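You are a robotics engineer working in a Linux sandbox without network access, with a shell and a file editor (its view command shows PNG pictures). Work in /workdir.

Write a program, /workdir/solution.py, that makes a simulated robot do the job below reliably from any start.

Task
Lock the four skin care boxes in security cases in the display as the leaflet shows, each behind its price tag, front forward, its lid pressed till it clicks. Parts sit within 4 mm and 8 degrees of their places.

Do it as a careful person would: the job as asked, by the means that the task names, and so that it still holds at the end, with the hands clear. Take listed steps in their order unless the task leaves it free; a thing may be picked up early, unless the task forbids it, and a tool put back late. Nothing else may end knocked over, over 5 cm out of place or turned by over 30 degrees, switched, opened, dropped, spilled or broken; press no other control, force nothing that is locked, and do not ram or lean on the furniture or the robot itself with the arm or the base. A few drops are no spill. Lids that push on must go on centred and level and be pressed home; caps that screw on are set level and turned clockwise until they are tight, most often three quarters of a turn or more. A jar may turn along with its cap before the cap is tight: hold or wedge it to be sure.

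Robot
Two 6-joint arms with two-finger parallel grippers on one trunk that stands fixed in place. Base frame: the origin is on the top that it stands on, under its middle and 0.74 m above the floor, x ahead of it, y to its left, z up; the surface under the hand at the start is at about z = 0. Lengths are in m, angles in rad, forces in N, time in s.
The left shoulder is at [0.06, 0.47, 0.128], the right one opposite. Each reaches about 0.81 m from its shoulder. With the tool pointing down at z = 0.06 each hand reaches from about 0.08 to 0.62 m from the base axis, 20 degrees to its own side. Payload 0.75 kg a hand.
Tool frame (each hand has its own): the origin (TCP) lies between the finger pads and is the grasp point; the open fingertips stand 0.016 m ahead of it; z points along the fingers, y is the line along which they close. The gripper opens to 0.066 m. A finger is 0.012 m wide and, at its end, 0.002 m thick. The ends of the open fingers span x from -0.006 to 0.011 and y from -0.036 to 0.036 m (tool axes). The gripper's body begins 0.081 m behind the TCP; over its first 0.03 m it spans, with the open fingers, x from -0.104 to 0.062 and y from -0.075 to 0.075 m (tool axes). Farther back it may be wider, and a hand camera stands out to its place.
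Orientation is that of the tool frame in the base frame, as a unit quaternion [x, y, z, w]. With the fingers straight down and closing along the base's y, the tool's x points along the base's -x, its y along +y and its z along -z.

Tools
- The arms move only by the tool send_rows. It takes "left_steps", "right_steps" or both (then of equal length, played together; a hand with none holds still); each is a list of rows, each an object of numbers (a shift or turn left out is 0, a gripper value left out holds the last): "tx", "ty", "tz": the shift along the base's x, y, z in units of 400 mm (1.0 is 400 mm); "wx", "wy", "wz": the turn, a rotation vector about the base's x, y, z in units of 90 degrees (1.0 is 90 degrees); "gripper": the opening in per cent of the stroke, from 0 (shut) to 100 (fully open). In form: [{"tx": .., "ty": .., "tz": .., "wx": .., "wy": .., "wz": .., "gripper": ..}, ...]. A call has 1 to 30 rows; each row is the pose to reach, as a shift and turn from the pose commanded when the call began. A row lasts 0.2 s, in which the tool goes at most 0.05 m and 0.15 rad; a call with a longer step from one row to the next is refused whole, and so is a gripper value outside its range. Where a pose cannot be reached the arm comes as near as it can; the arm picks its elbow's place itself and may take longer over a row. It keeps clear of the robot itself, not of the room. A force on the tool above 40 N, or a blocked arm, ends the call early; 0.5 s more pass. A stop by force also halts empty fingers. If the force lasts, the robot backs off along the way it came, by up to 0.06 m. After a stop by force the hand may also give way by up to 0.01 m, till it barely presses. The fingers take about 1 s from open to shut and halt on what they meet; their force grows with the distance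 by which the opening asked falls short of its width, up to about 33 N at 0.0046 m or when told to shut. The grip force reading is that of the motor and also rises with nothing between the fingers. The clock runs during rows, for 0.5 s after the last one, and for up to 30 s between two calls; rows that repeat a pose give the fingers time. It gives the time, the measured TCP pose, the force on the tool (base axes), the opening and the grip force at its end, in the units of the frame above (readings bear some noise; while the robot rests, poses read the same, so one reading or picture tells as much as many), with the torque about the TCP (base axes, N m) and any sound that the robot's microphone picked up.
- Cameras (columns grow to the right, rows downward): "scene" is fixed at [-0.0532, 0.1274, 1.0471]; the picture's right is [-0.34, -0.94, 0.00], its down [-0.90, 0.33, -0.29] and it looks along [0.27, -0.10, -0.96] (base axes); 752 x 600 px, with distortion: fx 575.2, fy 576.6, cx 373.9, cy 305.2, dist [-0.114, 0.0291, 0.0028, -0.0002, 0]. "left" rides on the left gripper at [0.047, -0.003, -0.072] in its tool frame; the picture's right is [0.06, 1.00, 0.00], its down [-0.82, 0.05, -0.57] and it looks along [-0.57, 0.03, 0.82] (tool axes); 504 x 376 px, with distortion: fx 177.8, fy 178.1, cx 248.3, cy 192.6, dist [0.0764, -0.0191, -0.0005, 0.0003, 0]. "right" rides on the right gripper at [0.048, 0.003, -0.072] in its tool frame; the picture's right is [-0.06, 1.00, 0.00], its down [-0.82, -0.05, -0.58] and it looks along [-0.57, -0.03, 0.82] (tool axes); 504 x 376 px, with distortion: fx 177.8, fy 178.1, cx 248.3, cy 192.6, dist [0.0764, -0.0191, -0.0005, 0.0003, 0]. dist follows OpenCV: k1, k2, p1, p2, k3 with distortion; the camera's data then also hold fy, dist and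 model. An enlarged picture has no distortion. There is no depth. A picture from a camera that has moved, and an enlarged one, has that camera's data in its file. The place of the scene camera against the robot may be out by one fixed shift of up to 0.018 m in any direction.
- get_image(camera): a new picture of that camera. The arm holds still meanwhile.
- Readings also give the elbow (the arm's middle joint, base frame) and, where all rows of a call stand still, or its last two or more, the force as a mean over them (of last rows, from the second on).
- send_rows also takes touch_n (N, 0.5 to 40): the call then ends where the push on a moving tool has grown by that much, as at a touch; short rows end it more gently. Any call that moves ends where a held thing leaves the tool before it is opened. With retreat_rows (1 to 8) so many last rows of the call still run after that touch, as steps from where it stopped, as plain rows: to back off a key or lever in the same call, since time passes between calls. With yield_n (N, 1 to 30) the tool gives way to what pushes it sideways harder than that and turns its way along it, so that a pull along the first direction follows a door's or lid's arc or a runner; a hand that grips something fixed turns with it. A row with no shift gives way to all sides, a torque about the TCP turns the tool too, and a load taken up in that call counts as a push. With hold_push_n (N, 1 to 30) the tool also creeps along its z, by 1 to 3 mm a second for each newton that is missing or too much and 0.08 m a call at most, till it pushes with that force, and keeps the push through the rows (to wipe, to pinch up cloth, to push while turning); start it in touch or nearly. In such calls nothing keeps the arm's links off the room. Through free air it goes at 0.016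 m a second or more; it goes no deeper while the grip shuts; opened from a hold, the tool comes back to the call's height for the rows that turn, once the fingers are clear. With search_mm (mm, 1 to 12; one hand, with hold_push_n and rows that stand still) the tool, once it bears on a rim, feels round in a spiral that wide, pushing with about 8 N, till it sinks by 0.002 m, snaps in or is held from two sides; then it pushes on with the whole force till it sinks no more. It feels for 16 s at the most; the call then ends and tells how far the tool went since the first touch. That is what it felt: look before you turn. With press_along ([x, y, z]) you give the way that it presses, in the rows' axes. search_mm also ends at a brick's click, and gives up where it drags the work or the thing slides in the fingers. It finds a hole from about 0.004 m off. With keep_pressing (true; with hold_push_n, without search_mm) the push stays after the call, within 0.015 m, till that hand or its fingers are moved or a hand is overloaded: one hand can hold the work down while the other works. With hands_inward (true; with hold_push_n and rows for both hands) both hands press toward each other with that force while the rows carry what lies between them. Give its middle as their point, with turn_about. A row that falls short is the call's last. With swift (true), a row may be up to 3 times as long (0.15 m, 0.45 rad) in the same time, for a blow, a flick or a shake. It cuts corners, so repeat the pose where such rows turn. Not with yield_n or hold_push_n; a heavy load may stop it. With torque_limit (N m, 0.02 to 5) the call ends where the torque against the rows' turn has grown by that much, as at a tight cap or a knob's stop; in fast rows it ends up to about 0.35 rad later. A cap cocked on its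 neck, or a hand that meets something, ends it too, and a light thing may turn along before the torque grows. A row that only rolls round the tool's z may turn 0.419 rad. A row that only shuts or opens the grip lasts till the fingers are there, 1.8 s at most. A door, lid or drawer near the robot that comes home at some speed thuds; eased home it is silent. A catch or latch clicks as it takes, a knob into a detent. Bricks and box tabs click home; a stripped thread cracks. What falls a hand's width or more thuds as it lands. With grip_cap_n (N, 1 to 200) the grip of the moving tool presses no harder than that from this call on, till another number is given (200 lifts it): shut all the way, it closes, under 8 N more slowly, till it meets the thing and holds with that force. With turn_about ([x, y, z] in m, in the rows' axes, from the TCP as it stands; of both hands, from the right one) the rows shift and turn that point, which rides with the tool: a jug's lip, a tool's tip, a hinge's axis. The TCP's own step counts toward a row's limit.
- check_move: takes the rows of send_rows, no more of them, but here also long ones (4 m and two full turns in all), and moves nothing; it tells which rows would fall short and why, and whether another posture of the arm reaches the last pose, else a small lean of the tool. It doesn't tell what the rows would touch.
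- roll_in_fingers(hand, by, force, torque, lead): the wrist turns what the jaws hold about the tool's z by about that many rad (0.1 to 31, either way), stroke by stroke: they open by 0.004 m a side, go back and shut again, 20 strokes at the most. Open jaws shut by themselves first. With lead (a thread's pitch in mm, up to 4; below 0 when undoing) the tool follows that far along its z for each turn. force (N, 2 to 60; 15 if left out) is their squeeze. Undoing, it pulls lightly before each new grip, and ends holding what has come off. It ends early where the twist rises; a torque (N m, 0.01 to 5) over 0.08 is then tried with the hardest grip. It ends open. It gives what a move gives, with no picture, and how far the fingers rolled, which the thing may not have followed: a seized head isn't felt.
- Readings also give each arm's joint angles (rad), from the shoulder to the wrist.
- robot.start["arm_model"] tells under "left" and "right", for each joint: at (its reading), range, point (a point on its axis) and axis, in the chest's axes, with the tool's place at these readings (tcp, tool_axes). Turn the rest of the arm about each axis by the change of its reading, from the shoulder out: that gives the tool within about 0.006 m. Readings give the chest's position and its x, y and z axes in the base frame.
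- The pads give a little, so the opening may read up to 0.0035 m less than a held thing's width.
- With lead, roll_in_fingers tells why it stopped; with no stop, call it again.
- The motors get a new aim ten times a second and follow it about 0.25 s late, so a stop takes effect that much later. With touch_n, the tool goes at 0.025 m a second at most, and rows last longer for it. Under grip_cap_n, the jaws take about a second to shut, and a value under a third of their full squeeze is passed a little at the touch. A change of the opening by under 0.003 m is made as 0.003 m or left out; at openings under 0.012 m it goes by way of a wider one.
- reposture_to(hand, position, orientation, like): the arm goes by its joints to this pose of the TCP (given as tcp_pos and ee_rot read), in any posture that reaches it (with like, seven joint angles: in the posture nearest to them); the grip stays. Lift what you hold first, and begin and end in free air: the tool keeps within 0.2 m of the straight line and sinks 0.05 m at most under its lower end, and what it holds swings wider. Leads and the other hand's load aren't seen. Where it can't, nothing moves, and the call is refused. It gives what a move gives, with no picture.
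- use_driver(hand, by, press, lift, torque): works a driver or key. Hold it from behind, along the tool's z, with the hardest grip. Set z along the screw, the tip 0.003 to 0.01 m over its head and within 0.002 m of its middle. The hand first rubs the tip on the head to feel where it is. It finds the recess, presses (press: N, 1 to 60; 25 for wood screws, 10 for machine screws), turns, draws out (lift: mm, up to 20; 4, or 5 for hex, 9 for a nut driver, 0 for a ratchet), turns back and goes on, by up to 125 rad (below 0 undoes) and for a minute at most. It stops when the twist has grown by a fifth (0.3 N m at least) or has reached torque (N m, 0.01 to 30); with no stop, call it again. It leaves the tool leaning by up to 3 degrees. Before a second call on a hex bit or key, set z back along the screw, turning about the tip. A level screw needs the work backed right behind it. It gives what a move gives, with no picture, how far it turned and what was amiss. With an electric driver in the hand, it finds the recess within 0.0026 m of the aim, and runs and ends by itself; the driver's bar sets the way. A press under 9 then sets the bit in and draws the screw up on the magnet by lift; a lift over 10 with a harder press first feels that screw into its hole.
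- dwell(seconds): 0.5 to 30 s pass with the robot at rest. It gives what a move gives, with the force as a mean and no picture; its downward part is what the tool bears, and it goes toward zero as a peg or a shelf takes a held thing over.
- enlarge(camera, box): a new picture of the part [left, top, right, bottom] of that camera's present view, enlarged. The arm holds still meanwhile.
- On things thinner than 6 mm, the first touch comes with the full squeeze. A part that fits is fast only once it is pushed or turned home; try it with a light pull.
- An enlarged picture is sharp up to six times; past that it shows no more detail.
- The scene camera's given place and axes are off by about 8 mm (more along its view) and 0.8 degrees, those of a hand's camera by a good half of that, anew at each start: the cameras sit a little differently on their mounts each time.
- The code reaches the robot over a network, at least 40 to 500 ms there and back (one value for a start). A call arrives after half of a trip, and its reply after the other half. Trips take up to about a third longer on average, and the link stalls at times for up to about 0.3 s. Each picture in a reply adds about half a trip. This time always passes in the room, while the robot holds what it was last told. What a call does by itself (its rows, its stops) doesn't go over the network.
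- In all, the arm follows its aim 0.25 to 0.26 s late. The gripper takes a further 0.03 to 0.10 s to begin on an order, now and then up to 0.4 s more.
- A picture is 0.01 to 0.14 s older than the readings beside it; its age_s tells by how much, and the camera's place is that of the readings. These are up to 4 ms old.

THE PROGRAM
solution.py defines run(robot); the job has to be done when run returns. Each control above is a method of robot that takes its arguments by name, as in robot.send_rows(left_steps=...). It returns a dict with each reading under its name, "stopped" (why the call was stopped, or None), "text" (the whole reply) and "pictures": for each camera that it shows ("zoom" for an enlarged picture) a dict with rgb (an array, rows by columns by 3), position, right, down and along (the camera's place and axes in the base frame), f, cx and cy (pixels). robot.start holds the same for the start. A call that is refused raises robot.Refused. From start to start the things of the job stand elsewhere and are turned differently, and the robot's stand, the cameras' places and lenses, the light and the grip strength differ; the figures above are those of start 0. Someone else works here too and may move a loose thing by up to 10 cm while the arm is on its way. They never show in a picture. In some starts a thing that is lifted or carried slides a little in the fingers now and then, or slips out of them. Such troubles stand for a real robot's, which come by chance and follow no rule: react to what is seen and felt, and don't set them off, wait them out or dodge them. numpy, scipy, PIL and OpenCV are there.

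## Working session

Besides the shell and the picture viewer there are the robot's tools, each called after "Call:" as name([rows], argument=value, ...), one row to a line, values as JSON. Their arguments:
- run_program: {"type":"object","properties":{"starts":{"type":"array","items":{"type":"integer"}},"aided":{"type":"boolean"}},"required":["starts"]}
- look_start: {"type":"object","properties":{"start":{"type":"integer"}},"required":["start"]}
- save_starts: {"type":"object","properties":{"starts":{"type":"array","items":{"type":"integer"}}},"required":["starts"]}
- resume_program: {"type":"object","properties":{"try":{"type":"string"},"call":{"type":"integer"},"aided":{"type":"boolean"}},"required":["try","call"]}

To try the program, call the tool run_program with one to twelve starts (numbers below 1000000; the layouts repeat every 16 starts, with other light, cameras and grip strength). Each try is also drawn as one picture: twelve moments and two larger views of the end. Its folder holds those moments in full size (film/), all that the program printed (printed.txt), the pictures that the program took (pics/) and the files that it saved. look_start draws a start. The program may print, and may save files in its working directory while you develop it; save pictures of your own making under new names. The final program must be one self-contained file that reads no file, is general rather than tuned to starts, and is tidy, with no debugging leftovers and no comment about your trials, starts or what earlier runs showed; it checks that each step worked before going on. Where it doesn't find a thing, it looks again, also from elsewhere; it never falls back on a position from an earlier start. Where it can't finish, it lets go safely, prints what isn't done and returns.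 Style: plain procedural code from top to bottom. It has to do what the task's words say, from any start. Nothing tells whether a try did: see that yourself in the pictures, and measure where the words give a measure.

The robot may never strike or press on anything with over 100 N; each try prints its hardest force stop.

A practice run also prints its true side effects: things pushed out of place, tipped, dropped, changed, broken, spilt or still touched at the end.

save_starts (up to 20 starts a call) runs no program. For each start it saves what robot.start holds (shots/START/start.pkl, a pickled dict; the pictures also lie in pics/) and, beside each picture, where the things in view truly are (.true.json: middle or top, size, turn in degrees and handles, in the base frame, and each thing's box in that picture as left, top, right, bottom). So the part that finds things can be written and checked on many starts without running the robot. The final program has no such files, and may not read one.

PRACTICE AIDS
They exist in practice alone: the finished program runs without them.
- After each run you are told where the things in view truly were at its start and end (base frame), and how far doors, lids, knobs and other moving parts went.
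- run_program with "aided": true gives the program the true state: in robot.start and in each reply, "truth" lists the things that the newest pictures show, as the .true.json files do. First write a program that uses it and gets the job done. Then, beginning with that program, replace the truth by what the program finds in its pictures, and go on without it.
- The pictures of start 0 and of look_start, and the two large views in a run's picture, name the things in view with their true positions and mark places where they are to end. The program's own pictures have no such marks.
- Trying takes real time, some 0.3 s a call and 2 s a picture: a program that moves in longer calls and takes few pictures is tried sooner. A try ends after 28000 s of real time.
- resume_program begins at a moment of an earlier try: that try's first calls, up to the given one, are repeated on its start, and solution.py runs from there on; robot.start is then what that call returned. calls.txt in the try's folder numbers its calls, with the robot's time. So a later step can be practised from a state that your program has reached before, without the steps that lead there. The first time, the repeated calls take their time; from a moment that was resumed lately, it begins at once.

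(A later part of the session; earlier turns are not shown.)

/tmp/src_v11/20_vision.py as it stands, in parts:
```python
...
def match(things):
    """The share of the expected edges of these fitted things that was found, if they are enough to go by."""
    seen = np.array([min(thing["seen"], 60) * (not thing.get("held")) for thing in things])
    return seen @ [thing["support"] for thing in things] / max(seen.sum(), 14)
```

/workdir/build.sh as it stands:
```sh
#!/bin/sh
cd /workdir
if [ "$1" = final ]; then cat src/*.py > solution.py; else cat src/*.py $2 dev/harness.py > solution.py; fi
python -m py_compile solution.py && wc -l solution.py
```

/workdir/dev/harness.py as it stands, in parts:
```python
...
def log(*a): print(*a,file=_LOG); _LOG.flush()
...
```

View /workdir/runs/050_start175/film.png

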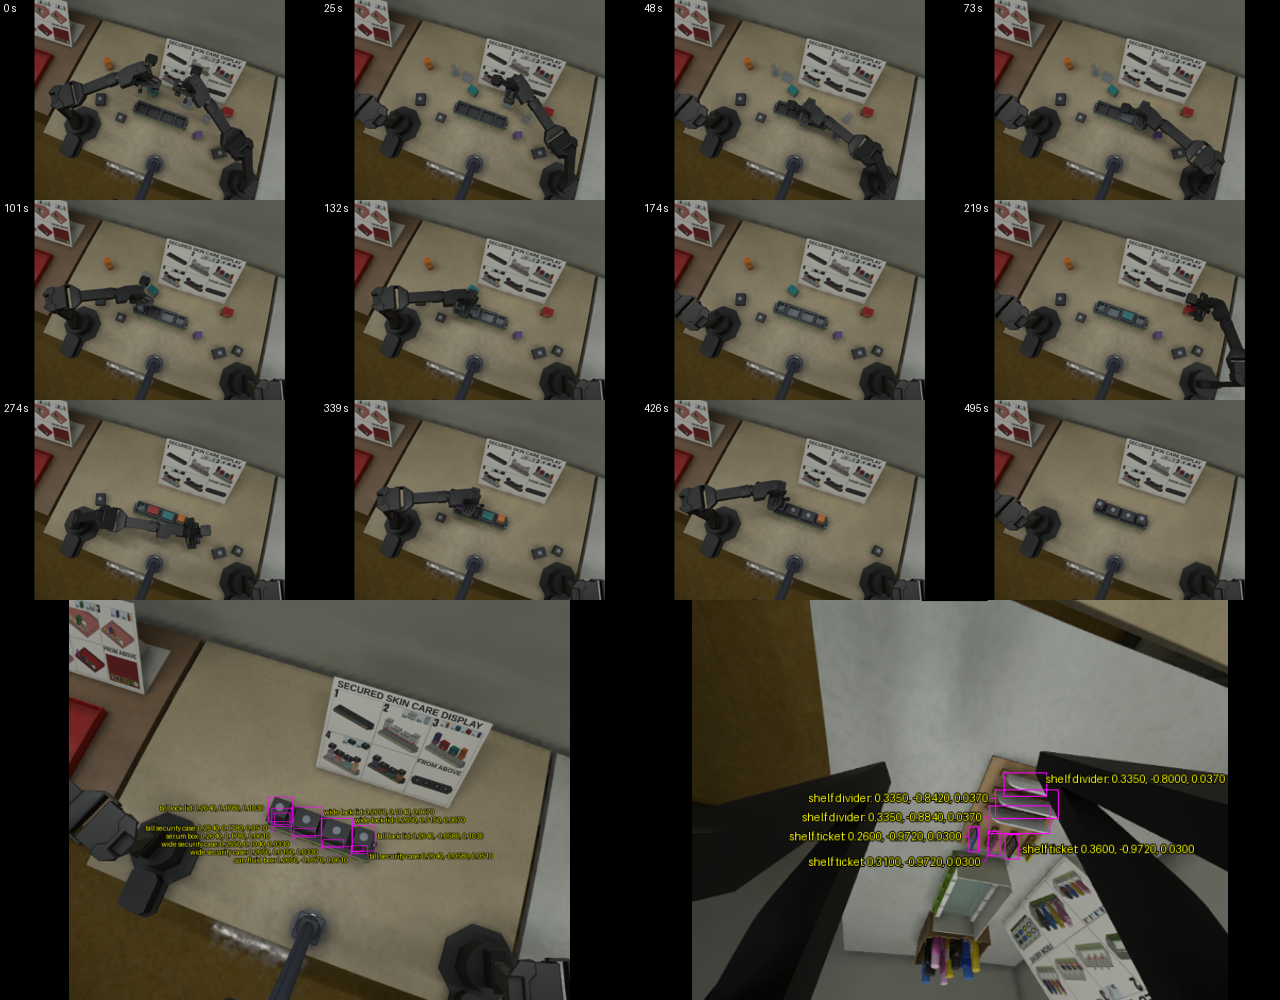

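```bash
cd /workdir && cat > dev/q19.py <<'E'
import pickle,glob,sys,re,numpy as np
for r in sys.argv[1:]:
    out=[]
    for l in open(r+'/log.txt'):
        m=re.match(r'PICK #(\d+) t=\d+ (night cream|day cream) ',l)
        if m:
            st=pickle.load(open(r+'/state_%03d.pkl'%int(m[1]),'rb'))
            t=[t for t in st['things'] if t['kind']==m[2]][0]
            out.append('%s %.0f'%(m[2],np.degrees(np.arctan2(t['pose'][1,0],t['pose'][0,0]))))
    print(r,out,[l.strip()[:70] for l in open(r+'/log.txt') if 'PUT slot 1' in l or 'PUT slot 2' in l][2:4])
E
python dev/q19.py runs/050_start172 runs/050_start174 runs/050_start175; ls runs/050_start175; sed -n 1,60p runs/050_start172/log.txt | cut -c1-200
```

```text
runs/050_start172 ['night cream -78', 'day cream 149'] ['PUT slot 1 [ -0.9   1.8  -0.0 |-0.00  0.00  0.65]', 'PUT slot 2 [  1.0   1.5   0.0 |-0.00  0.00  0.43]']
runs/050_start174 ['night cream -105', 'day cream -76'] ['PUT slot 1 [ -0.9   1.3  -0.1 |-0.00 -0.00 -0.14]', 'PUT slot 2 [ -0.7  -0.3   0.0 | 0.00 -0.00 -0.92]']
runs/050_start175 ['day cream -111', 'night cream -90'] ['PUT slot 2 [  0.5   0.8  -0.0 |-0.00  0.00  0.03]', 'PUT slot 1 [  1.5  -0.3  -0.1 |-0.00  0.00 -0.37]']
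calls.txt
film
film.png
log.txt
looks
moves.pkl
pics
printed.txt
solution.py
state_013.pkl
state_037.pkl
state_056.pkl
state_077.pkl
state_106.pkl
state_125.pkl
state_144.pkl
state_165.pkl
state_242.pkl
state_311.pkl
state_390.pkl
state_444.pkl
state_end.pkl
survey_475.pkl
FIRST d(215,-40,13) s(112,-153,49) nc(355,-401,31) dc(380,63,31) sf(255,421,49) tl(73,140,17) wl(185,-268,17) tl(234,-439,17) wl(126,328,17) tc(286,268,43) wc(315,180,25) wc(355,-41,25) tc(406,-183,43
  L001 #13 t=0 l ok 0.2s arm[  5.4   4.5  -0.1 | 1.21  1.47  1.25] d:0.42/80 dc:0.98/20 sf:0.85/34 tc:0.95/49 wc:0.92/57 wc:0.96/58 tc:0.58/25
  L002 #13 t=0 r ok 0.2s arm[ -4.4   2.3   1.8 | 4.21  1.38 -3.23] nc:1.00/37 dc:0.93/42 tl:1.00/16 wc:0.91/63 tc:0.95/41
PICK #13 t=12 wide case [ 0.355 -0.04   0.025] right tilt 0 cost 1.3 slot 2 
  L003 #15 t=30 r ok 0.4s arm[ -3.9   1.6  -2.7 |-0.19 -0.98  0.01] d:0.63/159 dc:0.84/36 sf:0.69/31 tc:0.79/40 wc:0.60/41 wc:0.89/88
  L004 #17 t=33 r ok 0.1s arm[  0.3   0.1  -0.2 |-0.14  0.01  0.01] d:0.57/95 dc:0.90/44 sf:0.84/20 tc:0.83/42 wc:0.60/65 wc:0.94/98
  L005 #19 t=35 r ok 0.2s arm[ -0.1   0.2   0.4 | 0.04  0.00 -0.02] d:0.59/98 dc:0.92/44 sf:0.84/21 tc:0.90/43 wc:0.67/65 wc:0.92/99
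  L006 #21 t=38 r ok 0.2s arm[  0.4  -0.2  -0.8 |-0.02  0.39 -0.13] d:0.78/28 dc:0.77/58 sf:0.47/9 tc:0.44/16 wc:0.61/69 wc:0.89/96
  L007 #23 t=41 r ok 0.3s arm[  0.1   0.2   0.4 |-0.02 -0.15  0.12] d:0.35/28 dc:0.78/58 sf:0.60/8 tc:0.42/16 wc:0.64/70 wc:0.89/98
  L008 #25 t=44 r ok 0.3s arm[  0.3  -0.1   0.1 | 0.08  0.00 -0.01] d:0.35/29 dc:0.80/57 sf:0.58/9 tc:0.39/16 wc:0.62/70 wc:0.87/98
  gripped 47.2 force 33
  L009 #28 t=48 r ok 0.3s arm[ -0.5  -0.0   1.0 |-0.02 -0.35  0.05] inhand[  0.0  -0.2  -0.5 | 0.65 -0.15  0.16] d:0.56/114 dc:0.83/43 sf:0.68/10 tc:0.93/24 wc:0.64/47 *wc:0.87/88
  L010 #31 t=58 r ok 0.1s arm[ -1.0   4.9  -3.0 |-0.35 -0.05  0.05] inhand[  0.2   0.1  -0.1 |-0.48  0.17 -0.11] goal[ -1.7   5.1  30.6 |-0.29 -0.59  0.30] d:0.67/184 nc:0.90/13 wl:1.00/42 tl:0.98/26 
  L011 #33 t=60 r ok 0.1s arm[  0.1   0.1   1.2 |-0.07 -0.07 -0.05] inhand[  0.1   0.0  -0.0 |-0.09  0.09 -0.01] goal[ -0.1  -0.2  23.0 |-0.18 -0.09 -0.27] d:0.61/192 nc:0.83/12 wl:1.00/43 tl:0.94/27 
  L012 #35 t=63 r ok 0.1s arm[ -0.2   0.2  -0.4 | 0.15 -0.05  0.07] inhand[ -0.0  -0.0   0.1 | 0.02  0.09  0.05] goal[ -0.5   0.3  11.2 |-0.12  0.00 -0.27] d:0.76/197 nc:0.89/11 wl:0.99/43 tl:0.92/27 
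  L013 #39 t=68 r ok 0.1s arm[ -0.1   0.0   0.8 |-0.08 -0.07  0.03] d:0.90/234 nc:0.75/26 wl:1.00/41 tl:1.00/25 wc:1.00/51
  PUT slot 2 [  0.3   0.9  -0.0 |-0.00  0.00 -0.03]
PICK #39 t=68 wide case [0.316 0.18  0.025] left tilt 0 cost 1.3 slot 1 
  L014 #43 t=84 l ok 0.1s arm[ -2.4  -0.4  -0.8 | 0.60 -0.84 -0.32] d:0.70/92 sf:0.87/36 tl:1.00/21 wl:0.62/13 tc:0.82/47 wc:0.94/91
  L015 #45 t=87 l ok 0.1s arm[ -0.0   0.1   0.6 |-0.24  0.00 -0.01] d:0.72/76 sf:0.71/43 tl:1.00/9 wl:0.58/14 tc:0.83/52 wc:0.90/100
  L016 #47 t=89 l ok 0.1s arm[ -0.2   0.2   0.1 | 0.04  0.02 -0.06] d:0.80/38 sf:0.82/28 wl:0.58/15 tc:0.73/68 wc:0.95/100
  gripped 47.2 force 33
  L017 #50 t=94 l ok 0.1s arm[  0.1  -0.5  -0.1 |-0.03  0.01  0.00] inhand[ -0.3   0.1   0.1 | 0.01 -0.16 -0.12] d:0.75/73 sf:0.74/44 tl:0.88/6 tc:0.79/53 *wc:0.93/90
  L018 #53 t=104 l ok 0.4s arm[ -1.6   3.4   1.3 |-0.48  0.01  0.10] inhand[  0.2  -0.1   2.7 |-0.14  0.06 -0.08] goal[ -2.7   3.7  28.9 | 0.05 -0.40 -0.06] d:0.69/230 nc:0.66/20 dc:0.24/13 wl:1.00/30
  L019 #55 t=107 l ok 0.1s arm[ -0.2   0.1   0.4 | 0.06  0.01  0.01] inhand[  0.1   0.0   0.0 | 0.03  0.13 -0.02] goal[ -0.9   0.5  21.8 | 0.47  0.05 -0.05] d:0.71/243 nc:0.66/19 dc:1.00/9 wl:1.00/30 
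  L020 #57 t=109 l ok 0.1s arm[  0.0  -0.2  -0.1 |-0.05 -0.04 -0.02] inhand[ -0.0  -0.0   0.0 | 0.04 -0.01 -0.03] goal[ -0.2   0.2  21.7 | 0.42  0.05 -0.04] d:0.70/241 nc:0.69/19 dc:0.91/10 wl:0.97/30
  L021 #59 t=112 l ok 0.1s arm[  0.0  -0.0  -0.5 | 0.08 -0.04 -0.01] inhand[ -0.1  -0.0   0.1 |-0.01 -0.06  0.05] goal[  0.7  -1.2  12.4 | 0.27  0.17 -0.11] d:0.66/248 nc:1.00/17 wl:1.00/30 tl:0.86/24
  L022 #63 t=118 l ok 0.1s arm[ -0.0  -0.1   0.6 |-0.13 -0.20  0.00] d:0.72/277 s:0.98/19 nc:0.98/24 wl:1.00/32 tl:0.98/22 wc:1.00/52 wc:1.00/37
  PUT slot 1 [  0.7  -0.1   0.0 |-0.00  0.00  0.24]
PICK #63 t=118 tall case [0.286 0.268 0.043] left tilt 0 cost 0.0 slot 0 
  L023 #65 t=123 l ok 0.2s arm[  0.7   0.1  -0.8 | 0.09  0.04  0.06] d:0.46/80 dc:1.00/31 tl:0.88/18 tl:0.81/16 wl:0.69/21 tc:0.94/69 tc:0.99/29
  L024 #67 t=126 l ok 0.3s arm[ -0.2   0.3   0.1 |-0.00  0.30 -0.09] d:0.35/82 dc:1.00/37 wl:0.70/13 tc:0.91/71 wc:0.77/11 wc:0.90/13 tc:1.00/11
  gripped 41.3 force 33
  L025 #70 t=131 l ok 0.2s arm[  0.2   0.1   0.2 |-0.17 -0.32  0.05] inhand[  0.5  -0.1   0.2 |-0.12  0.06 -0.55] d:0.59/26 nc:0.62/12 dc:1.00/31 tl:0.90/19 tl:0.75/12 wl:0.62/21 tc:0.91/29 *tc:0.88/6
  L026 #72 t=136 l ok 0.1s arm[ -0.9   0.4   0.1 | 0.20  0.08 -0.03] inhand[  0.3  -0.0  -0.3 | 0.04  0.21  0.09] goal[ -0.0   0.4  32.6 | 0.45  0.02 -0.03] d:0.64/261 dc:0.73/45 tl:1.00/31 wl:1.00/24
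  L027 #74 t=139 l ok 0.1s arm[ -0.0  -0.1  -0.1 | 0.05 -0.01 -0.03] inhand[ -0.0  -0.0   0.1 | 0.07 -0.03  0.07] goal[ -1.2  -0.7  21.4 |-0.10  0.17  0.02] d:0.58/287 dc:0.69/41 tl:1.00/25 wl:1.00/24
  L028 #76 t=141 l ok 0.1s arm[  0.1  -0.2   0.0 |-0.10 -0.03  0.05] inhand[  0.0  -0.0  -0.0 | 0.05  0.01  0.06] goal[  0.0   0.7  20.7 | 0.21 -0.06 -0.47] d:0.55/284 dc:0.66/41 tl:1.00/25 wl:1.00/23
  L029 #78 t=144 l ok 0.1s arm[ -0.2  -0.0  -0.1 |-0.04 -0.04  0.01] inhand[  0.4   0.1  -0.1 |-0.19  0.41 -0.08] goal[  0.1   1.3  12.9 | 0.58 -0.29 -0.39] d:0.60/288 dc:0.74/37 tl:1.00/19 wl:1.00/24
  L030 #82 t=150 l ok 0.1s arm[  0.2   0.4   0.3 |-0.07  0.05 -0.09] d:0.70/289 s:0.97/20 dc:0.80/52 tl:0.97/38 wl:1.00/24 tc:1.00/36 wc:0.96/34
  PUT slot 0 [ -0.1  -0.3   0.0 |-0.00  0.00 -0.34]
PICK #82 t=150 tall case [ 0.405 -0.185  0.043] right tilt -0 cost 0.0 slot 3 
  L031 #86 t=165 r ok 0.1s arm[  1.0  -3.0   0.2 | 0.21  0.19  0.10] nc:0.89/6 tl:0.95/8 tc:0.95/67
  L032 #88 t=168 r ok 0.1s arm[ -0.1   0.0  -1.0 | 0.06 -0.03 -0.04] tc:0.79/70
  gripped 41.3 force 33
  L033 #91 t=173 r ok 0.1s arm[  0.2   0.5   0.7 |-0.18  0.08  0.18] inhand[  0.0  -0.2   0.4 | 0.49 -0.05 -0.18] nc:0.94/12 wl:0.80/4 tl:0.95/9 *tc:0.73/57
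  L034 #93 t=178 r ok 0.1s arm[ -0.8   1.2   0.4 |-0.25  0.04 -0.18] inhand[  0.6   0.1  -0.4 |-0.00  0.27  0.31] goal[ -0.8   3.2  36.2 | 0.44  0.03 -0.51] d:0.81/148 s:1.00/62 wl:0.65/41 tl:1.00/27 
  L035 #95 t=181 r ok 0.1s arm[  0.4   0.0  -0.3 | 0.07  0.07 -0.07] inhand[ -0.1  -0.0   0.0 |-0.07 -0.03 -0.28] goal[  1.7  -0.3  24.0 | 0.23  0.04  0.15] d:0.87/154 s:1.00/57 wl:0.69/40 tl:1.00/28 
  L036 #97 t=183 r ok 0.1s arm[ -0.2  -0.1  -0.2 |-0.03  0.07 -0.01] inhand[  0.0   0.0  -0.0 | 0.03 -0.01  0.13] goal[ -0.2  -0.6  21.8 |-0.40 -0.07 -0.07] d:0.92/153 s:1.00/55 wl:0.70/41 tl:1.00/28 
  L037 #99 t=185 r ok 0.1s arm[  0.2   0.1  -0.2 | 0.03 -0.06 -0.05] inhand[  0.2   0.0  -0.1 |-0.00  0.16  0.18] goal[  0.5   1.3  13.6 |-0.23 -0.01 -0.22] d:0.83/162 s:1.00/46 wl:0.85/42 tl:1.00/29 
  L038 #103 t=191 r ok 0.1s arm[  0.3   0.4   1.0 |-0.00 -0.16  0.04] d:0.87/170 s:1.00/54 nc:0.85/10 wl:0.82/44 tl:1.00/26 wc:1.00/26 tc:1.00/36
  PUT slot 3 [  0.4  -0.1  -0.0 |-0.00  0.00  0.34]
VISIT #103 [ 0.356 -0.404  0.031]
  L039 #105 t=197 r ok 0.1s arm[ -1.4  -1.9  -0.1 | 0.39 -0.07  0.08] d:0.63/60 nc:1.00/33 wl:0.90/69 tl:0.98/56
VISIT #105 [0.255 0.422 0.049]
VISIT #105 [0.255 0.422 0.049]
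VISIT #105 [0.255 0.422 0.049]
  L040 #109 t=209 l ok 0.2s arm[  2.2  -2.8  -0.4 | 0.39 -0.09  0.03] d:0.43/93 s:0.89/15 dc:1.00/22 sf:1.00/39 tl:0.93/22 wl:0.70/11 wl:1.00/26
VISIT #109 [0.255 0.422 0.049]
  L041 #112 t=218 l ok 0.0s arm[ -0.9   1.0  -1.0 | 0.15 -0.10 -0.13] sf:1.00/38 wl:0.88/71
VISIT #112 [0.255 0.422 0.049]
```

```bash
cd /workdir && ./build.sh final && cp solution.py /tmp/final_v11.py && md5sum solution.py
```

```text
2171 solution.py
7bfca6f4513e752656b02de3fe074ca8  solution.py
```

Call:
run_program(starts=[1003,2004,3013,4006,5015,6008,7001,8010,9003,10012,11005,12014])

```text
start 1003: the program ran to its end; ended at 682 s after 473 calls; force stops 0; side effects: none; picture: runs/051_start1003/film.png
truly, at the start (base frame, m): tall security case middle [0.318, 0.291, 0.043], turned -87.0 degrees; serum box middle [0.094, -0.238, 0.049], turned -74.0 degrees; wide security case middle [0.32, 0.211, 0.025], turned 22.0 degrees; night cream box middle [0.272, -0.31, 0.031], turned -90.0 degrees; wide security case middle [0.307, -0.114, 0.025], turned -99.0 degrees; day cream box middle [0.321, 0.074, 0.031], turned 39.0 degrees; tall security case middle [0.329, -0.199, 0.043], turned -68.0 degrees; sun fluid box middle [0.324, 0.414, 0.049], turned -87.0 degrees; tall lock lid middle [0.064, 0.16, 0.017], turned 98.0 degrees; wide lock lid middle [0.24, 0.402, 0.017], turned -105.0 degrees; wide lock lid middle [0.191, -0.278, 0.017], turned -53.0 degrees; tall lock lid middle [0.301, -0.417, 0.017], turned -144.0 degrees; security case leaflet middle [0.52, -0.06, 0.133], turned -91.0 degrees
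truly, at the end (base frame, m): tall security case middle [0.214, 0.128, 0.051], turned 180.0 degrees; serum box middle [0.213, 0.127, 0.061], turned -91.0 degrees; wide security case middle [0.216, 0.054, 0.033], turned -90.0 degrees; night cream box middle [0.216, 0.053, 0.043], turned -89.0 degrees; wide security case middle [0.215, -0.035, 0.033], turned 90.0 degrees; day cream box middle [0.214, -0.034, 0.043], turned -90.0 degrees; tall security case middle [0.216, -0.108, 0.051], turned -180.0 degrees; sun fluid box middle [0.215, -0.107, 0.061], turned -89.0 degrees; tall lock lid middle [0.214, 0.128, 0.103], turned 90.0 degrees; wide lock lid middle [0.216, 0.054, 0.067], turned 90.0 degrees; wide lock lid middle [0.215, -0.035, 0.067], turned -90.0 degrees; tall lock lid middle [0.216, -0.108, 0.103], turned 0.0 degrees; shelf divider middle [0.285, -0.85, 0.037], turned -90.0 degrees; shelf divider middle [0.285, -0.892, 0.037], turned -90.0 degrees; shelf divider middle [0.285, -0.934, 0.037], turned -90.0 degrees; shelf ticket middle [0.21, -1.022, 0.03], turned -90.0 degrees
All four boxes are locked in their cases.

start 2004: the program ran to its end; ended at 544 s after 345 calls; force stops 0; side effects: none; picture: runs/051_start2004/film.png
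truly, at the start (base frame, m): tall security case middle [0.468, 0.249, 0.043], turned -58.0 degrees; serum box middle [0.181, -0.131, 0.049], turned -88.0 degrees; wide security case middle [0.373, 0.218, 0.025], turned -86.0 degrees; night cream box middle [0.336, -0.33, 0.031], turned -67.0 degrees; wide security case middle [0.378, -0.079, 0.025], turned 6.0 degrees; day cream box middle [0.369, 0.09, 0.031], turned -98.0 degrees; tall security case middle [0.328, -0.228, 0.043], turned -97.0 degrees; sun fluid box middle [0.314, 0.475, 0.049], turned -92.0 degrees; tall lock lid middle [0.228, 0.274, 0.017], turned -48.0 degrees; wide lock lid middle [0.14, 0.287, 0.017], turned -67.0 degrees; wide lock lid middle [0.138, -0.249, 0.017], turned -55.0 degrees; tall lock lid middle [0.248, -0.335, 0.017], turned 44.0 degrees; security case leaflet middle [0.606, -0.025, 0.133], turned -72.0 degrees
truly, at the end (base frame, m): tall security case middle [0.265, 0.128, 0.051], turned 1.0 degrees; serum box middle [0.265, 0.128, 0.061], turned -89.0 degrees; wide security case middle [0.265, 0.055, 0.033], turned -90.0 degrees; night cream box middle [0.266, 0.054, 0.043], turned -90.0 degrees; wide security case middle [0.265, -0.035, 0.033], turned 90.0 degrees; day cream box middle [0.265, -0.034, 0.043], turned -90.0 degrees; tall security case middle [0.265, -0.107, 0.051], turned 91.0 degrees; sun fluid box middle [0.266, -0.106, 0.061], turned -90.0 degrees; tall lock lid middle [0.265, 0.128, 0.103], turned 1.0 degrees; wide lock lid middle [0.265, 0.055, 0.067], turned -91.0 degrees; wide lock lid middle [0.265, -0.035, 0.067], turned -90.0 degrees; tall lock lid middle [0.265, -0.107, 0.103], turned -179.0 degrees; shelf divider middle [0.335, -0.85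, 0.037], turned -90.0 degrees; shelf divider middle [0.335, -0.892, 0.037], turned -90.0 degrees; hair mask jar middle [0.12, 1.14, 0.025], turned -90.0 degrees; shelf divider middle [0.335, -0.934, 0.037], turned -90.0 degrees
All four boxes are locked in their cases.

start 3013: the program ran to its end; ended at 488 s after 589 calls; force stops 0; side effects: none; picture: runs/051_start3013/film.png
truly, at the start (base frame, m): tall security case middle [0.341, 0.385, 0.043], turned -76.0 degrees; serum box middle [0.166, -0.11, 0.049], turned -131.0 degrees; wide security case middle [0.427, 0.28, 0.025], turned -72.0 degrees; night cream box middle [0.441, -0.205, 0.031], turned -96.0 degrees; wide security case middle [0.374, -0.042, 0.025], turned -109.0 degrees; day cream box middle [0.36, 0.188, 0.031], turned 77.0 degrees; tall security case middle [0.432, -0.132, 0.043], turned -75.0 degrees; sun fluid box middle [0.323, 0.481, 0.049], turned -177.0 degrees; tall lock lid middle [0.168, 0.217, 0.017], turned -83.0 degrees; wide lock lid middle [0.219, 0.422, 0.017], turned 176.0 degrees; wide lock lid middle [0.156, -0.243, 0.017], turned -49.0 degrees; tall lock lid middle [0.224, -0.365, 0.017], turned -82.0 degrees; security case leaflet middle [0.58, 0.136, 0.133], turned -92.0 degrees
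truly, at the end (base frame, m): tall security case middle [0.264, 0.178, 0.051], turned -90.0 degrees; serum box middle [0.265, 0.179, 0.061], turned -90.0 degrees; wide security case middle [0.264, 0.105, 0.033], turned 90.0 degrees; night cream box middle [0.263, 0.104, 0.043], turned -90.0 degrees; wide security case middle [0.265, 0.016, 0.033], turned -90.0 degrees; day cream box middle [0.264, 0.016, 0.043], turned -90.0 degrees; tall security case middle [0.265, -0.058, 0.051], turned -90.0 degrees; sun fluid box middle [0.263, -0.057, 0.061], turned -89.0 degrees; tall lock lid middle [0.264, 0.178, 0.103], turned 0.0 degrees; wide lock lid middle [0.264, 0.105, 0.067], turned 90.0 degrees; wide lock lid middle [0.265, 0.016, 0.067], turned -90.0 degrees; tall lock lid middle [0.265, -0.058, 0.103], turned -179.0 degrees; shelf divider middle [0.335, -0.8, 0.037], turned -90.0 degrees; shelf divider middle [0.335, -0.842, 0.037], turned -90.0 degrees; shelf divider middle [0.335, -0.884, 0.037], turned -90.0 degrees; shelf ticket middle [0.26, -0.972, 0.03], turned -90.0 degrees
All four boxes are locked in their cases.

start 4006: the program ran to its end; ended at 504 s after 517 calls; force stops 0; side effects: none; picture: runs/051_start4006/film.png
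truly, at the start (base frame, m): tall security case middle [0.348, 0.325, 0.043], turned -100.0 degrees; serum box middle [0.146, -0.17, 0.049], turned -121.0 degrees; wide security case middle [0.432, 0.158, 0.025], turned -111.0 degrees; night cream box middle [0.437, -0.193, 0.031], turned -91.0 degrees; wide security case middle [0.392, 0.02, 0.025], turned -94.0 degrees; day cream box middle [0.353, 0.106, 0.031], turned -102.0 degrees; tall security case middle [0.346, -0.19, 0.043], turned -92.0 degrees; sun fluid box middle [0.243, 0.448, 0.049], turned -14.0 degrees; tall lock lid middle [0.345, 0.188, 0.017], turned -53.0 degrees; wide lock lid middle [0.271, 0.344, 0.017], turned -89.0 degrees; wide lock lid middle [0.235, -0.29, 0.017], turned -115.0 degrees; tall lock lid middle [0.239, -0.408, 0.017], turned -72.0 degrees; security case leaflet middle [0.613, 0.01, 0.133], turned -90.0 degrees
truly, at the end (base frame, m): tall security case middle [0.265, 0.128, 0.051], turned 0.0 degrees; serum box middle [0.264, 0.127, 0.061], turned -90.0 degrees; wide security case middle [0.264, -0.035, 0.033], turned -90.0 degrees; night cream box middle [0.264, 0.054, 0.043], turned -91.0 degrees; wide security case middle [0.265, 0.055, 0.033], turned -90.0 degrees; day cream box middle [0.263, -0.034, 0.043], turned -89.0 degrees; tall security case middle [0.265, -0.106, 0.051], turned 91.0 degrees; sun fluid box middle [0.266, -0.105, 0.061], turned -90.0 degrees; tall lock lid middle [0.265, 0.128, 0.103], turned 0.0 degrees; wide lock lid middle [0.265, 0.055, 0.067], turned -90.0 degrees; wide lock lid middle [0.264, -0.035, 0.067], turned -90.0 degrees; tall lock lid middle [0.265, -0.106, 0.103], turned 91.0 degrees; shelf divider middle [0.335, -0.85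, 0.037], turned -90.0 degrees; shelf divider middle [0.335, -0.892, 0.037], turned -90.0 degrees; shelf divider middle [0.335, -0.934, 0.037], turned -90.0 degrees; shelf ticket middle [0.26, -1.022, 0.03], turned -90.0 degrees
All four boxes are locked in their cases.

start 5015: the program ran to its end; ended at 456 s after 364 calls; force stops 0; side effects: none; picture: runs/051_start5015/film.png
truly, at the start (base frame, m): tall security case middle [0.359, 0.42, 0.043], turned -54.0 degrees; serum box middle [0.171, -0.152, 0.049], turned 128.0 degrees; wide security case middle [0.346, 0.31, 0.025], turned -94.0 degrees; night cream box middle [0.327, -0.279, 0.031], turned -97.0 degrees; wide security case middle [0.361, -0.072, 0.025], turned -119.0 degrees; day cream box middle [0.385, 0.14, 0.031], turned -92.0 degrees; tall security case middle [0.377, -0.178, 0.043], turned -94.0 degrees; sun fluid box middle [0.329, 0.489, 0.049], turned -89.0 degrees; tall lock lid middle [0.125, 0.249, 0.017], turned -94.0 degrees; wide lock lid middle [0.267, 0.389, 0.017], turned -87.0 degrees; wide lock lid middle [0.165, -0.28, 0.017], turned -86.0 degrees; tall lock lid middle [0.419, -0.346, 0.017], turned -81.0 degrees; security case leaflet middle [0.589, 0.034, 0.133], turned -109.0 degrees
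truly, at the end (base frame, m): tall security case middle [0.265, 0.177, 0.051], turned 90.0 degrees; serum box middle [0.264, 0.177, 0.061], turned -90.0 degrees; wide security case middle [0.265, 0.104, 0.033], turned -90.0 degrees; wide security case middle [0.265, 0.016, 0.033], turned -90.0 degrees; day cream box middle [0.266, 0.017, 0.043], turned -90.0 degrees; tall security case middle [0.264, -0.057, 0.051], turned 0.0 degrees; sun fluid box middle [0.263, -0.058, 0.061], turned -90.0 degrees; tall lock lid middle [0.265, 0.177, 0.103], turned 0.0 degrees; wide lock lid middle [0.265, 0.104, 0.067], turned -90.0 degrees; wide lock lid middle [0.265, 0.016, 0.067], turned -90.0 degrees; tall lock lid middle [0.264, -0.057, 0.103], turned 90.0 degrees; shelf divider middle [0.335, -0.8, 0.037], turned -90.0 degrees; shelf divider middle [0.335, -0.842, 0.037], turned -90.0 degrees; shelf divider middle [0.335, -0.884, 0.037], turned -90.0 degrees; shelf ticket middle [0.26, -0.972, 0.03], turned -90.0 degrees; shelf ticket middle [0.31, -0.972, 0.03], turned -90.0 degrees
All four boxes are locked in their cases.

start 6008: the program ran to its end; ended at 643 s after 401 calls; force stops 0; side effects: none; picture: runs/051_start6008/film.png
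truly, at the start (base frame, m): tall security case middle [0.334, 0.414, 0.043], turned -83.0 degrees; serum box middle [0.292, -0.213, 0.049], turned -82.0 degrees; wide security case middle [0.345, 0.315, 0.025], turned -106.0 degrees; night cream box middle [0.415, -0.283, 0.031], turned -86.0 degrees; wide security case middle [0.379, -0.039, 0.025], turned 44.0 degrees; day cream box middle [0.348, 0.09, 0.031], turned -91.0 degrees; tall security case middle [0.417, -0.196, 0.043], turned 154.0 degrees; sun fluid box middle [0.397, 0.464, 0.049], turned 128.0 degrees; tall lock lid middle [0.266, 0.315, 0.017], turned -91.0 degrees; wide lock lid middle [0.144, 0.294, 0.017], turned 66.0 degrees; wide lock lid middle [0.123, -0.157, 0.017], turned -84.0 degrees; tall lock lid middle [0.327, -0.279, 0.017], turned -100.0 degrees; security case leaflet middle [0.594, 0.172, 0.133], turned -71.0 degrees
truly, at the end (base frame, m): tall security case middle [0.264, 0.177, 0.051], turned 180.0 degrees; serum box middle [0.263, 0.178, 0.061], turned -91.0 degrees; wide security case middle [0.265, 0.105, 0.033], turned 90.0 degrees; wide security case middle [0.265, 0.016, 0.033], turned -90.0 degrees; tall security case middle [0.264, -0.058, 0.051], turned 0.0 degrees; sun fluid box middle [0.265, -0.057, 0.061], turned -90.0 degrees; tall lock lid middle [0.264, 0.177, 0.103], turned 180.0 degrees; wide lock lid middle [0.265, 0.105, 0.067], turned 90.0 degrees; wide lock lid middle [0.265, 0.016, 0.067], turned 90.0 degrees; tall lock lid middle [0.264, -0.058, 0.103], turned -180.0 degrees; shelf divider middle [0.335, -0.8, 0.037], turned -90.0 degrees; shelf divider middle [0.335, -0.842, 0.037], turned -90.0 degrees; shelf divider middle [0.335, -0.884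, 0.037], turned -90.0 degrees; shelf ticket middle [0.26, -0.972, 0.03], turned -90.0 degrees; shelf ticket middle [0.31, -0.972, 0.03], turned -90.0 degrees; shelf ticket middle [0.36, -0.972, 0.03], turned -90.0 degrees
All four boxes are locked in their cases.

start 7001: the program ran to its end; ended at 624 s after 462 calls; force stops 0; side effects: none; picture: runs/051_start7001/film.png
truly, at the start (base frame, m): tall security case middle [0.323, 0.335, 0.043], turned -83.0 degrees; serum box middle [0.22, -0.285, 0.049], turned -78.0 degrees; wide security case middle [0.39, 0.202, 0.025], turned 12.0 degrees; night cream box middle [0.366, -0.351, 0.031], turned -108.0 degrees; wide security case middle [0.388, -0.135, 0.025], turned 45.0 degrees; day cream box middle [0.396, 0.013, 0.031], turned -119.0 degrees; tall security case middle [0.355, -0.261, 0.043], turned -123.0 degrees; sun fluid box middle [0.48, 0.351, 0.049], turned -19.0 degrees; tall lock lid middle [0.361, 0.114, 0.017], turned -98.0 degrees; wide lock lid middle [0.138, 0.3, 0.017], turned -67.0 degrees; wide lock lid middle [0.144, -0.268, 0.017], turned -76.0 degrees; tall lock lid middle [0.233, -0.4, 0.017], turned -34.0 degrees; security case leaflet middle [0.579, -0.033, 0.133], turned -79.0 degrees
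truly, at the end (base frame, m): tall security case middle [0.264, 0.078, 0.051], turned -180.0 degrees; serum box middle [0.264, 0.077, 0.061], turned -90.0 degrees; wide security case middle [0.265, 0.003, 0.033], turned 90.0 degrees; night cream box middle [0.265, 0.003, 0.043], turned -90.0 degrees; wide security case middle [0.264, -0.083, 0.033], turned 90.0 degrees; day cream box middle [0.265, -0.084, 0.043], turned -89.0 degrees; tall security case middle [0.266, -0.158, 0.051], turned -180.0 degrees; sun fluid box middle [0.267, -0.157, 0.061], turned -90.0 degrees; tall lock lid middle [0.264, 0.078, 0.103], turned -180.0 degrees; wide lock lid middle [0.264, -0.083, 0.067], turned -90.0 degrees; wide lock lid middle [0.265, 0.003, 0.067], turned -90.0 degrees; tall lock lid middle [0.266, -0.158, 0.103], turned -180.0 degrees; shelf divider middle [0.335, -0.9, 0.037], turned -90.0 degrees; shelf divider middle [0.335, -0.942, 0.037], turned -90.0 degrees; shelf divider middle [0.335, -0.984, 0.037], turned -90.0 degrees
All four boxes are locked in their cases.

start 8010: the program ran to its end; ended at 636 s after 662 calls; force stops 0; side effects: none; picture: runs/051_start8010/film.png
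truly, at the start (base frame, m): tall security case middle [0.301, 0.38, 0.043], turned -60.0 degrees; serum box middle [0.094, -0.137, 0.049], turned -152.0 degrees; wide security case middle [0.33, 0.213, 0.025], turned -1.0 degrees; night cream box middle [0.351, -0.337, 0.031], turned 85.0 degrees; wide security case middle [0.319, -0.086, 0.025], turned -61.0 degrees; day cream box middle [0.311, 0.094, 0.031], turned 128.0 degrees; tall security case middle [0.272, -0.234, 0.043], turned -100.0 degrees; sun fluid box middle [0.369, 0.318, 0.049], turned -123.0 degrees; tall lock lid middle [0.225, 0.25, 0.017], turned -89.0 degrees; wide lock lid middle [0.222, 0.383, 0.017], turned -76.0 degrees; wide lock lid middle [0.12, -0.276, 0.017], turned -112.0 degrees; tall lock lid middle [0.252, -0.305, 0.017], turned -4.0 degrees; security case leaflet middle [0.504, 0.017, 0.133], turned -94.0 degrees
truly, at the end (base frame, m): tall security case middle [0.215, 0.128, 0.051], turned 90.0 degrees; serum box middle [0.215, 0.128, 0.061], turned -90.0 degrees; wide security case middle [0.214, 0.055, 0.033], turned 90.0 degrees; night cream box middle [0.214, 0.055, 0.043], turned -90.0 degrees; wide security case middle [0.215, -0.035, 0.033], turned -90.0 degrees; day cream box middle [0.215, -0.036, 0.043], turned -90.0 degrees; tall security case middle [0.215, -0.107, 0.051], turned 0.0 degrees; sun fluid box middle [0.215, -0.106, 0.061], turned -90.0 degrees; tall lock lid middle [0.215, 0.128, 0.103], turned 0.0 degrees; wide lock lid middle [0.214, 0.055, 0.067], turned 90.0 degrees; wide lock lid middle [0.215, -0.035, 0.067], turned -90.0 degrees; tall lock lid middle [0.215, -0.107, 0.103], turned -180.0 degrees; shelf divider middle [0.285, -0.85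, 0.037], turned -90.0 degrees; shelf divider middle [0.285, -0.892, 0.037], turned -90.0 degrees; shelf divider middle [0.285, -0.934, 0.037], turned -90.0 degrees; shelf ticket middle [0.21, -1.022, 0.03], turned -90.0 degrees
All four boxes are locked in their cases.

start 9003: the program ran to its end; ended at 475 s after 468 calls; force stops 0; side effects: none; picture: runs/051_start9003/film.png
truly, at the start (base frame, m): tall security case middle [0.317, 0.291, 0.043], turned -87.0 degrees; serum box middle [0.094, -0.238, 0.049], turned -74.0 degrees; wide security case middle [0.32, 0.211, 0.025], turned 22.0 degrees; night cream box middle [0.272, -0.31, 0.031], turned -90.0 degrees; wide security case middle [0.307, -0.113, 0.025], turned -99.0 degrees; day cream box middle [0.321, 0.074, 0.031], turned 39.0 degrees; tall security case middle [0.329, -0.199, 0.043], turned -68.0 degrees; sun fluid box middle [0.324, 0.414, 0.049], turned -87.0 degrees; tall lock lid middle [0.064, 0.16, 0.017], turned 98.0 degrees; wide lock lid middle [0.24, 0.402, 0.017], turned -105.0 degrees; wide lock lid middle [0.191, -0.278, 0.017], turned -53.0 degrees; tall lock lid middle [0.302, -0.417, 0.017], turned -144.0 degrees; security case leaflet middle [0.52, -0.06, 0.133], turned -91.0 degrees
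truly, at the end (base frame, m): tall security case middle [0.216, 0.128, 0.051], turned -90.0 degrees; serum box middle [0.215, 0.127, 0.061], turned -90.0 degrees; wide security case middle [0.215, -0.034, 0.033], turned -90.0 degrees; night cream box middle [0.214, 0.055, 0.043], turned -90.0 degrees; wide security case middle [0.215, 0.055, 0.033], turned -90.0 degrees; day cream box middle [0.215, -0.033, 0.043], turned -90.0 degrees; tall security case middle [0.216, -0.106, 0.051], turned -180.0 degrees; sun fluid box middle [0.216, -0.106, 0.061], turned -90.0 degrees; tall lock lid middle [0.216, 0.128, 0.103], turned 0.0 degrees; wide lock lid middle [0.215, 0.055, 0.067], turned 90.0 degrees; wide lock lid middle [0.215, -0.034, 0.067], turned -90.0 degrees; tall lock lid middle [0.216, -0.106, 0.103], turned 0.0 degrees; shelf divider middle [0.285, -0.85, 0.037], turned -90.0 degrees; shelf divider middle [0.285, -0.892, 0.037], turned -90.0 degrees; shelf divider middle [0.285, -0.934, 0.037], turned -90.0 degrees; shelf ticket middle [0.21, -1.022, 0.03], turned -90.0 degrees
All four boxes are locked in their cases.

start 10012: the program ran to its end; ended at 642 s after 546 calls; force stops 0; side effects: none; picture: runs/051_start10012/film.png
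truly, at the start (base frame, m): tall security case middle [0.286, 0.268, 0.043], turned -79.0 degrees; serum box middle [0.112, -0.152, 0.049], turned -68.0 degrees; wide security case middle [0.315, 0.18, 0.025], turned -78.0 degrees; night cream box middle [0.355, -0.401, 0.031], turned -79.0 degrees; wide security case middle [0.355, -0.04, 0.025], turned -99.0 degrees; day cream box middle [0.38, 0.063, 0.031], turned 149.0 degrees; tall security case middle [0.405, -0.183, 0.043], turned -130.0 degrees; sun fluid box middle [0.254, 0.421, 0.049], turned -102.0 degrees; tall lock lid middle [0.072, 0.139, 0.017], turned 43.0 degrees; wide lock lid middle [0.125, 0.328, 0.017], turned -79.0 degrees; wide lock lid middle [0.185, -0.268, 0.017], turned -120.0 degrees; tall lock lid middle [0.234, -0.438, 0.017], turned 76.0 degrees; security case leaflet middle [0.585, -0.049, 0.133], turned -86.0 degrees
truly, at the end (base frame, m): tall security case middle [0.215, 0.078, 0.051], turned -90.0 degrees; serum box middle [0.214, 0.077, 0.061], turned -89.0 degrees; wide security case middle [0.214, 0.005, 0.033], turned 90.0 degrees; night cream box middle [0.214, 0.005, 0.043], turned -90.0 degrees; wide security case middle [0.215, -0.083, 0.033], turned 90.0 degrees; day cream box middle [0.214, -0.083, 0.043], turned -90.0 degrees; tall security case middle [0.215, -0.158, 0.051], turned -180.0 degrees; sun fluid box middle [0.215, -0.158, 0.061], turned -88.0 degrees; tall lock lid middle [0.215, 0.078, 0.103], turned -90.0 degrees; wide lock lid middle [0.214, 0.005, 0.067], turned -90.0 degrees; wide lock lid middle [0.215, -0.083, 0.067], turned -90.0 degrees; tall lock lid middle [0.215, -0.158, 0.103], turned 0.0 degrees; shelf divider middle [0.285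, -0.9, 0.037], turned -90.0 degrees; shelf divider middle [0.285, -0.942, 0.037], turned -90.0 degrees; shelf divider middle [0.285, -0.984, 0.037], turned -90.0 degrees
All four boxes are locked in their cases.

start 11005: the program ran to its end; ended at 661 s after 438 calls; force stops 0; side effects: none; picture: runs/051_start11005/film.png
truly, at the start (base frame, m): tall security case middle [0.358, 0.318, 0.043], turned -88.0 degrees; serum box middle [0.128, -0.228, 0.049], turned -105.0 degrees; wide security case middle [0.366, 0.175, 0.025], turned 38.0 degrees; night cream box middle [0.426, -0.361, 0.031], turned -71.0 degrees; wide security case middle [0.387, -0.088, 0.025], turned -17.0 degrees; day cream box middle [0.376, 0.036, 0.031], turned -115.0 degrees; tall security case middle [0.385, -0.287, 0.043], turned -81.0 degrees; sun fluid box middle [0.436, 0.293, 0.049], turned -54.0 degrees; tall lock lid middle [0.148, 0.161, 0.017], turned -71.0 degrees; wide lock lid middle [0.193, 0.311, 0.017], turned -83.0 degrees; wide lock lid middle [0.248, -0.396, 0.017], turned -119.0 degrees; tall lock lid middle [0.339, -0.438, 0.017], turned -129.0 degrees; security case leaflet middle [0.586, -0.101, 0.133], turned -86.0 degrees
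truly, at the end (base frame, m): tall security case middle [0.265, 0.077, 0.051], turned 179.0 degrees; serum box middle [0.265, 0.076, 0.061], turned -91.0 degrees; wide security case middle [0.266, 0.004, 0.033], turned -90.0 degrees; night cream box middle [0.265, 0.005, 0.043], turned -90.0 degrees; wide security case middle [0.265, -0.084, 0.033], turned 90.0 degrees; day cream box middle [0.265, -0.085, 0.043], turned -90.0 degrees; tall security case middle [0.264, -0.157, 0.051], turned -90.0 degrees; sun fluid box middle [0.265, -0.156, 0.061], turned -90.0 degrees; tall lock lid middle [0.265, 0.077, 0.103], turned 179.0 degrees; wide lock lid middle [0.266, 0.004, 0.067], turned -90.0 degrees; wide lock lid middle [0.265, -0.084, 0.067], turned 90.0 degrees; tall lock lid middle [0.264, -0.157, 0.103], turned -180.0 degrees; shelf divider middle [0.335, -0.9, 0.037], turned -90.0 degrees; shelf divider middle [0.335, -0.942, 0.037], turned -90.0 degrees; shelf divider middle [0.335, -0.984, 0.037], turned -90.0 degrees
All four boxes are locked in their cases.

start 12014: the program ran to its end; ended at 560 s after 502 calls; force stops 0; side effects: none; picture: runs/051_start12014/film.png
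truly, at the start (base frame, m): tall security case middle [0.279, 0.293, 0.043], turned -75.0 degrees; serum box middle [0.043, -0.187, 0.049], turned -111.0 degrees; wide security case middle [0.285, 0.131, 0.025], turned 52.0 degrees; night cream box middle [0.23, -0.367, 0.031], turned -106.0 degrees; wide security case middle [0.324, -0.15, 0.025], turned -77.0 degrees; day cream box middle [0.304, 0.024, 0.031], turned -75.0 degrees; tall security case middle [0.256, -0.251, 0.043], turned -98.0 degrees; sun fluid box middle [0.369, 0.295, 0.049], turned 120.0 degrees; tall lock lid middle [0.197, 0.184, 0.017], turned -103.0 degrees; wide lock lid middle [0.096, 0.286, 0.017], turned -70.0 degrees; wide lock lid middle [0.052, -0.327, 0.017], turned -76.0 degrees; tall lock lid middle [0.285, -0.474, 0.017], turned -113.0 degrees; security case leaflet middle [0.518, -0.087, 0.133], turned -79.0 degrees
truly, at the end (base frame, m): tall security case middle [0.166, 0.077, 0.051], turned 180.0 degrees; serum box middle [0.166, 0.076, 0.061], turned -90.0 degrees; wide security case middle [0.165, -0.085, 0.033], turned -90.0 degrees; night cream box middle [0.166, 0.005, 0.043], turned -92.0 degrees; wide security case middle [0.166, 0.005, 0.033], turned -90.0 degrees; day cream box middle [0.165, -0.085, 0.043], turned -90.0 degrees; tall security case middle [0.166, -0.158, 0.051], turned 1.0 degrees; sun fluid box middle [0.167, -0.158, 0.061], turned -89.0 degrees; tall lock lid middle [0.166, 0.077, 0.103], turned 90.0 degrees; wide lock lid middle [0.166, 0.005, 0.067], turned -90.0 degrees; wide lock lid middle [0.165, -0.085, 0.067], turned -90.0 degrees; tall lock lid middle [0.166, -0.158, 0.103], turned 1.0 degrees; shelf divider middle [0.235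, -0.9, 0.037], turned -90.0 degrees; shelf divider middle [0.235, -0.942, 0.037], turned -90.0 degrees; shelf divider middle [0.235, -0.984, 0.037], turned -90.0 degrees
All four boxes are locked in their cases.
```

```bash
cd /workdir && head -c 1500 runs/051_start6008/calls.txt; echo; ls runs/051_start6008 runs/051_start6008/film; ls runs/051_start6008/pics | wc -l; grep -il "left the tool\|stopped" runs/051_*/calls.txt; cat runs/051_start6008/printed.txt
```

```text
1 1.9 s reposture_to
2 4.0 s reposture_to
3 5.1 s reposture_to
4 7.4 s reposture_to
5 9.7 s reposture_to
6 10.8 s reposture_to
7 11.3 s get_image
8 15.6 s enlarge
9 16.2 s enlarge
10 16.9 s enlarge
11 17.5 s enlarge
12 18.2 s enlarge
13 18.8 s enlarge
14 20.6 s check_move
15 21.3 s check_move
16 28.6 s send_rows
17 30.1 s send_rows
18 30.5 s get_image
19 32.8 s send_rows
20 33.2 s get_image
21 35.5 s send_rows
22 37.2 s send_rows
23 37.7 s get_image
24 44.2 s send_rows
25 44.6 s get_image
26 46.4 s send_rows
27 46.8 s get_image
28 48.9 s send_rows
29 49.3 s get_image
30 51.1 s send_rows
31 52.4 s send_rows
32 54.1 s send_rows
33 54.5 s get_image
34 55.3 s check_move
35 55.9 s check_move
36 63.3 s send_rows
37 65.7 s send_rows
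38 71.2 s send_rows
39 72.9 s send_rows
40 73.3 s get_image
41 75.4 s send_rows
42 75.8 s get_image
43 78.1 s send_rows
44 78.5 s get_image
45 81.1 s send_rows
46 82.8 s send_rows
47 83.2 s get_image
48 90.2 s send_rows
49 93.1 s send_rows
50 93.5 s get_image
51 95.4 s send_rows
52 95.8 s get_image
53 97.8 s send_rows
54 98.2 s get_image
55 100.0 s send_rows
56 101.3 s send_rows
57 103.0 s send_rows
58 103.5 s get_image
59 104.2 s check_move
60 104.8 s check_move
61 110.1 s send_rows
62 110.5 s get_image
63 112.7 s send_rows
64 113.1 s get_image
65 115.4 s send_rows
66 117.1 s send_rows
67 117.5 s get_image
68 123.2 s send_rows
69 123.6 s get_image
70 125.5 s send_rows
71 125.9 s get_image
72 127.9 s send_rows
73 128.3 s get_image
74 130.2 s send_rows
75
runs/051_start6008:
calls.txt
film
film.png
pics
printed.txt
solution.py

runs/051_start6008/film:
00_0s.png
01_17s.png
02_63s.png
03_90s.png
04_117s.png
05_150s.png
06_215s.png
07_269s.png
08_341s.png
09_429s.png
10_594s.png
11_643s.png
264
All four boxes are locked in their cases.
```

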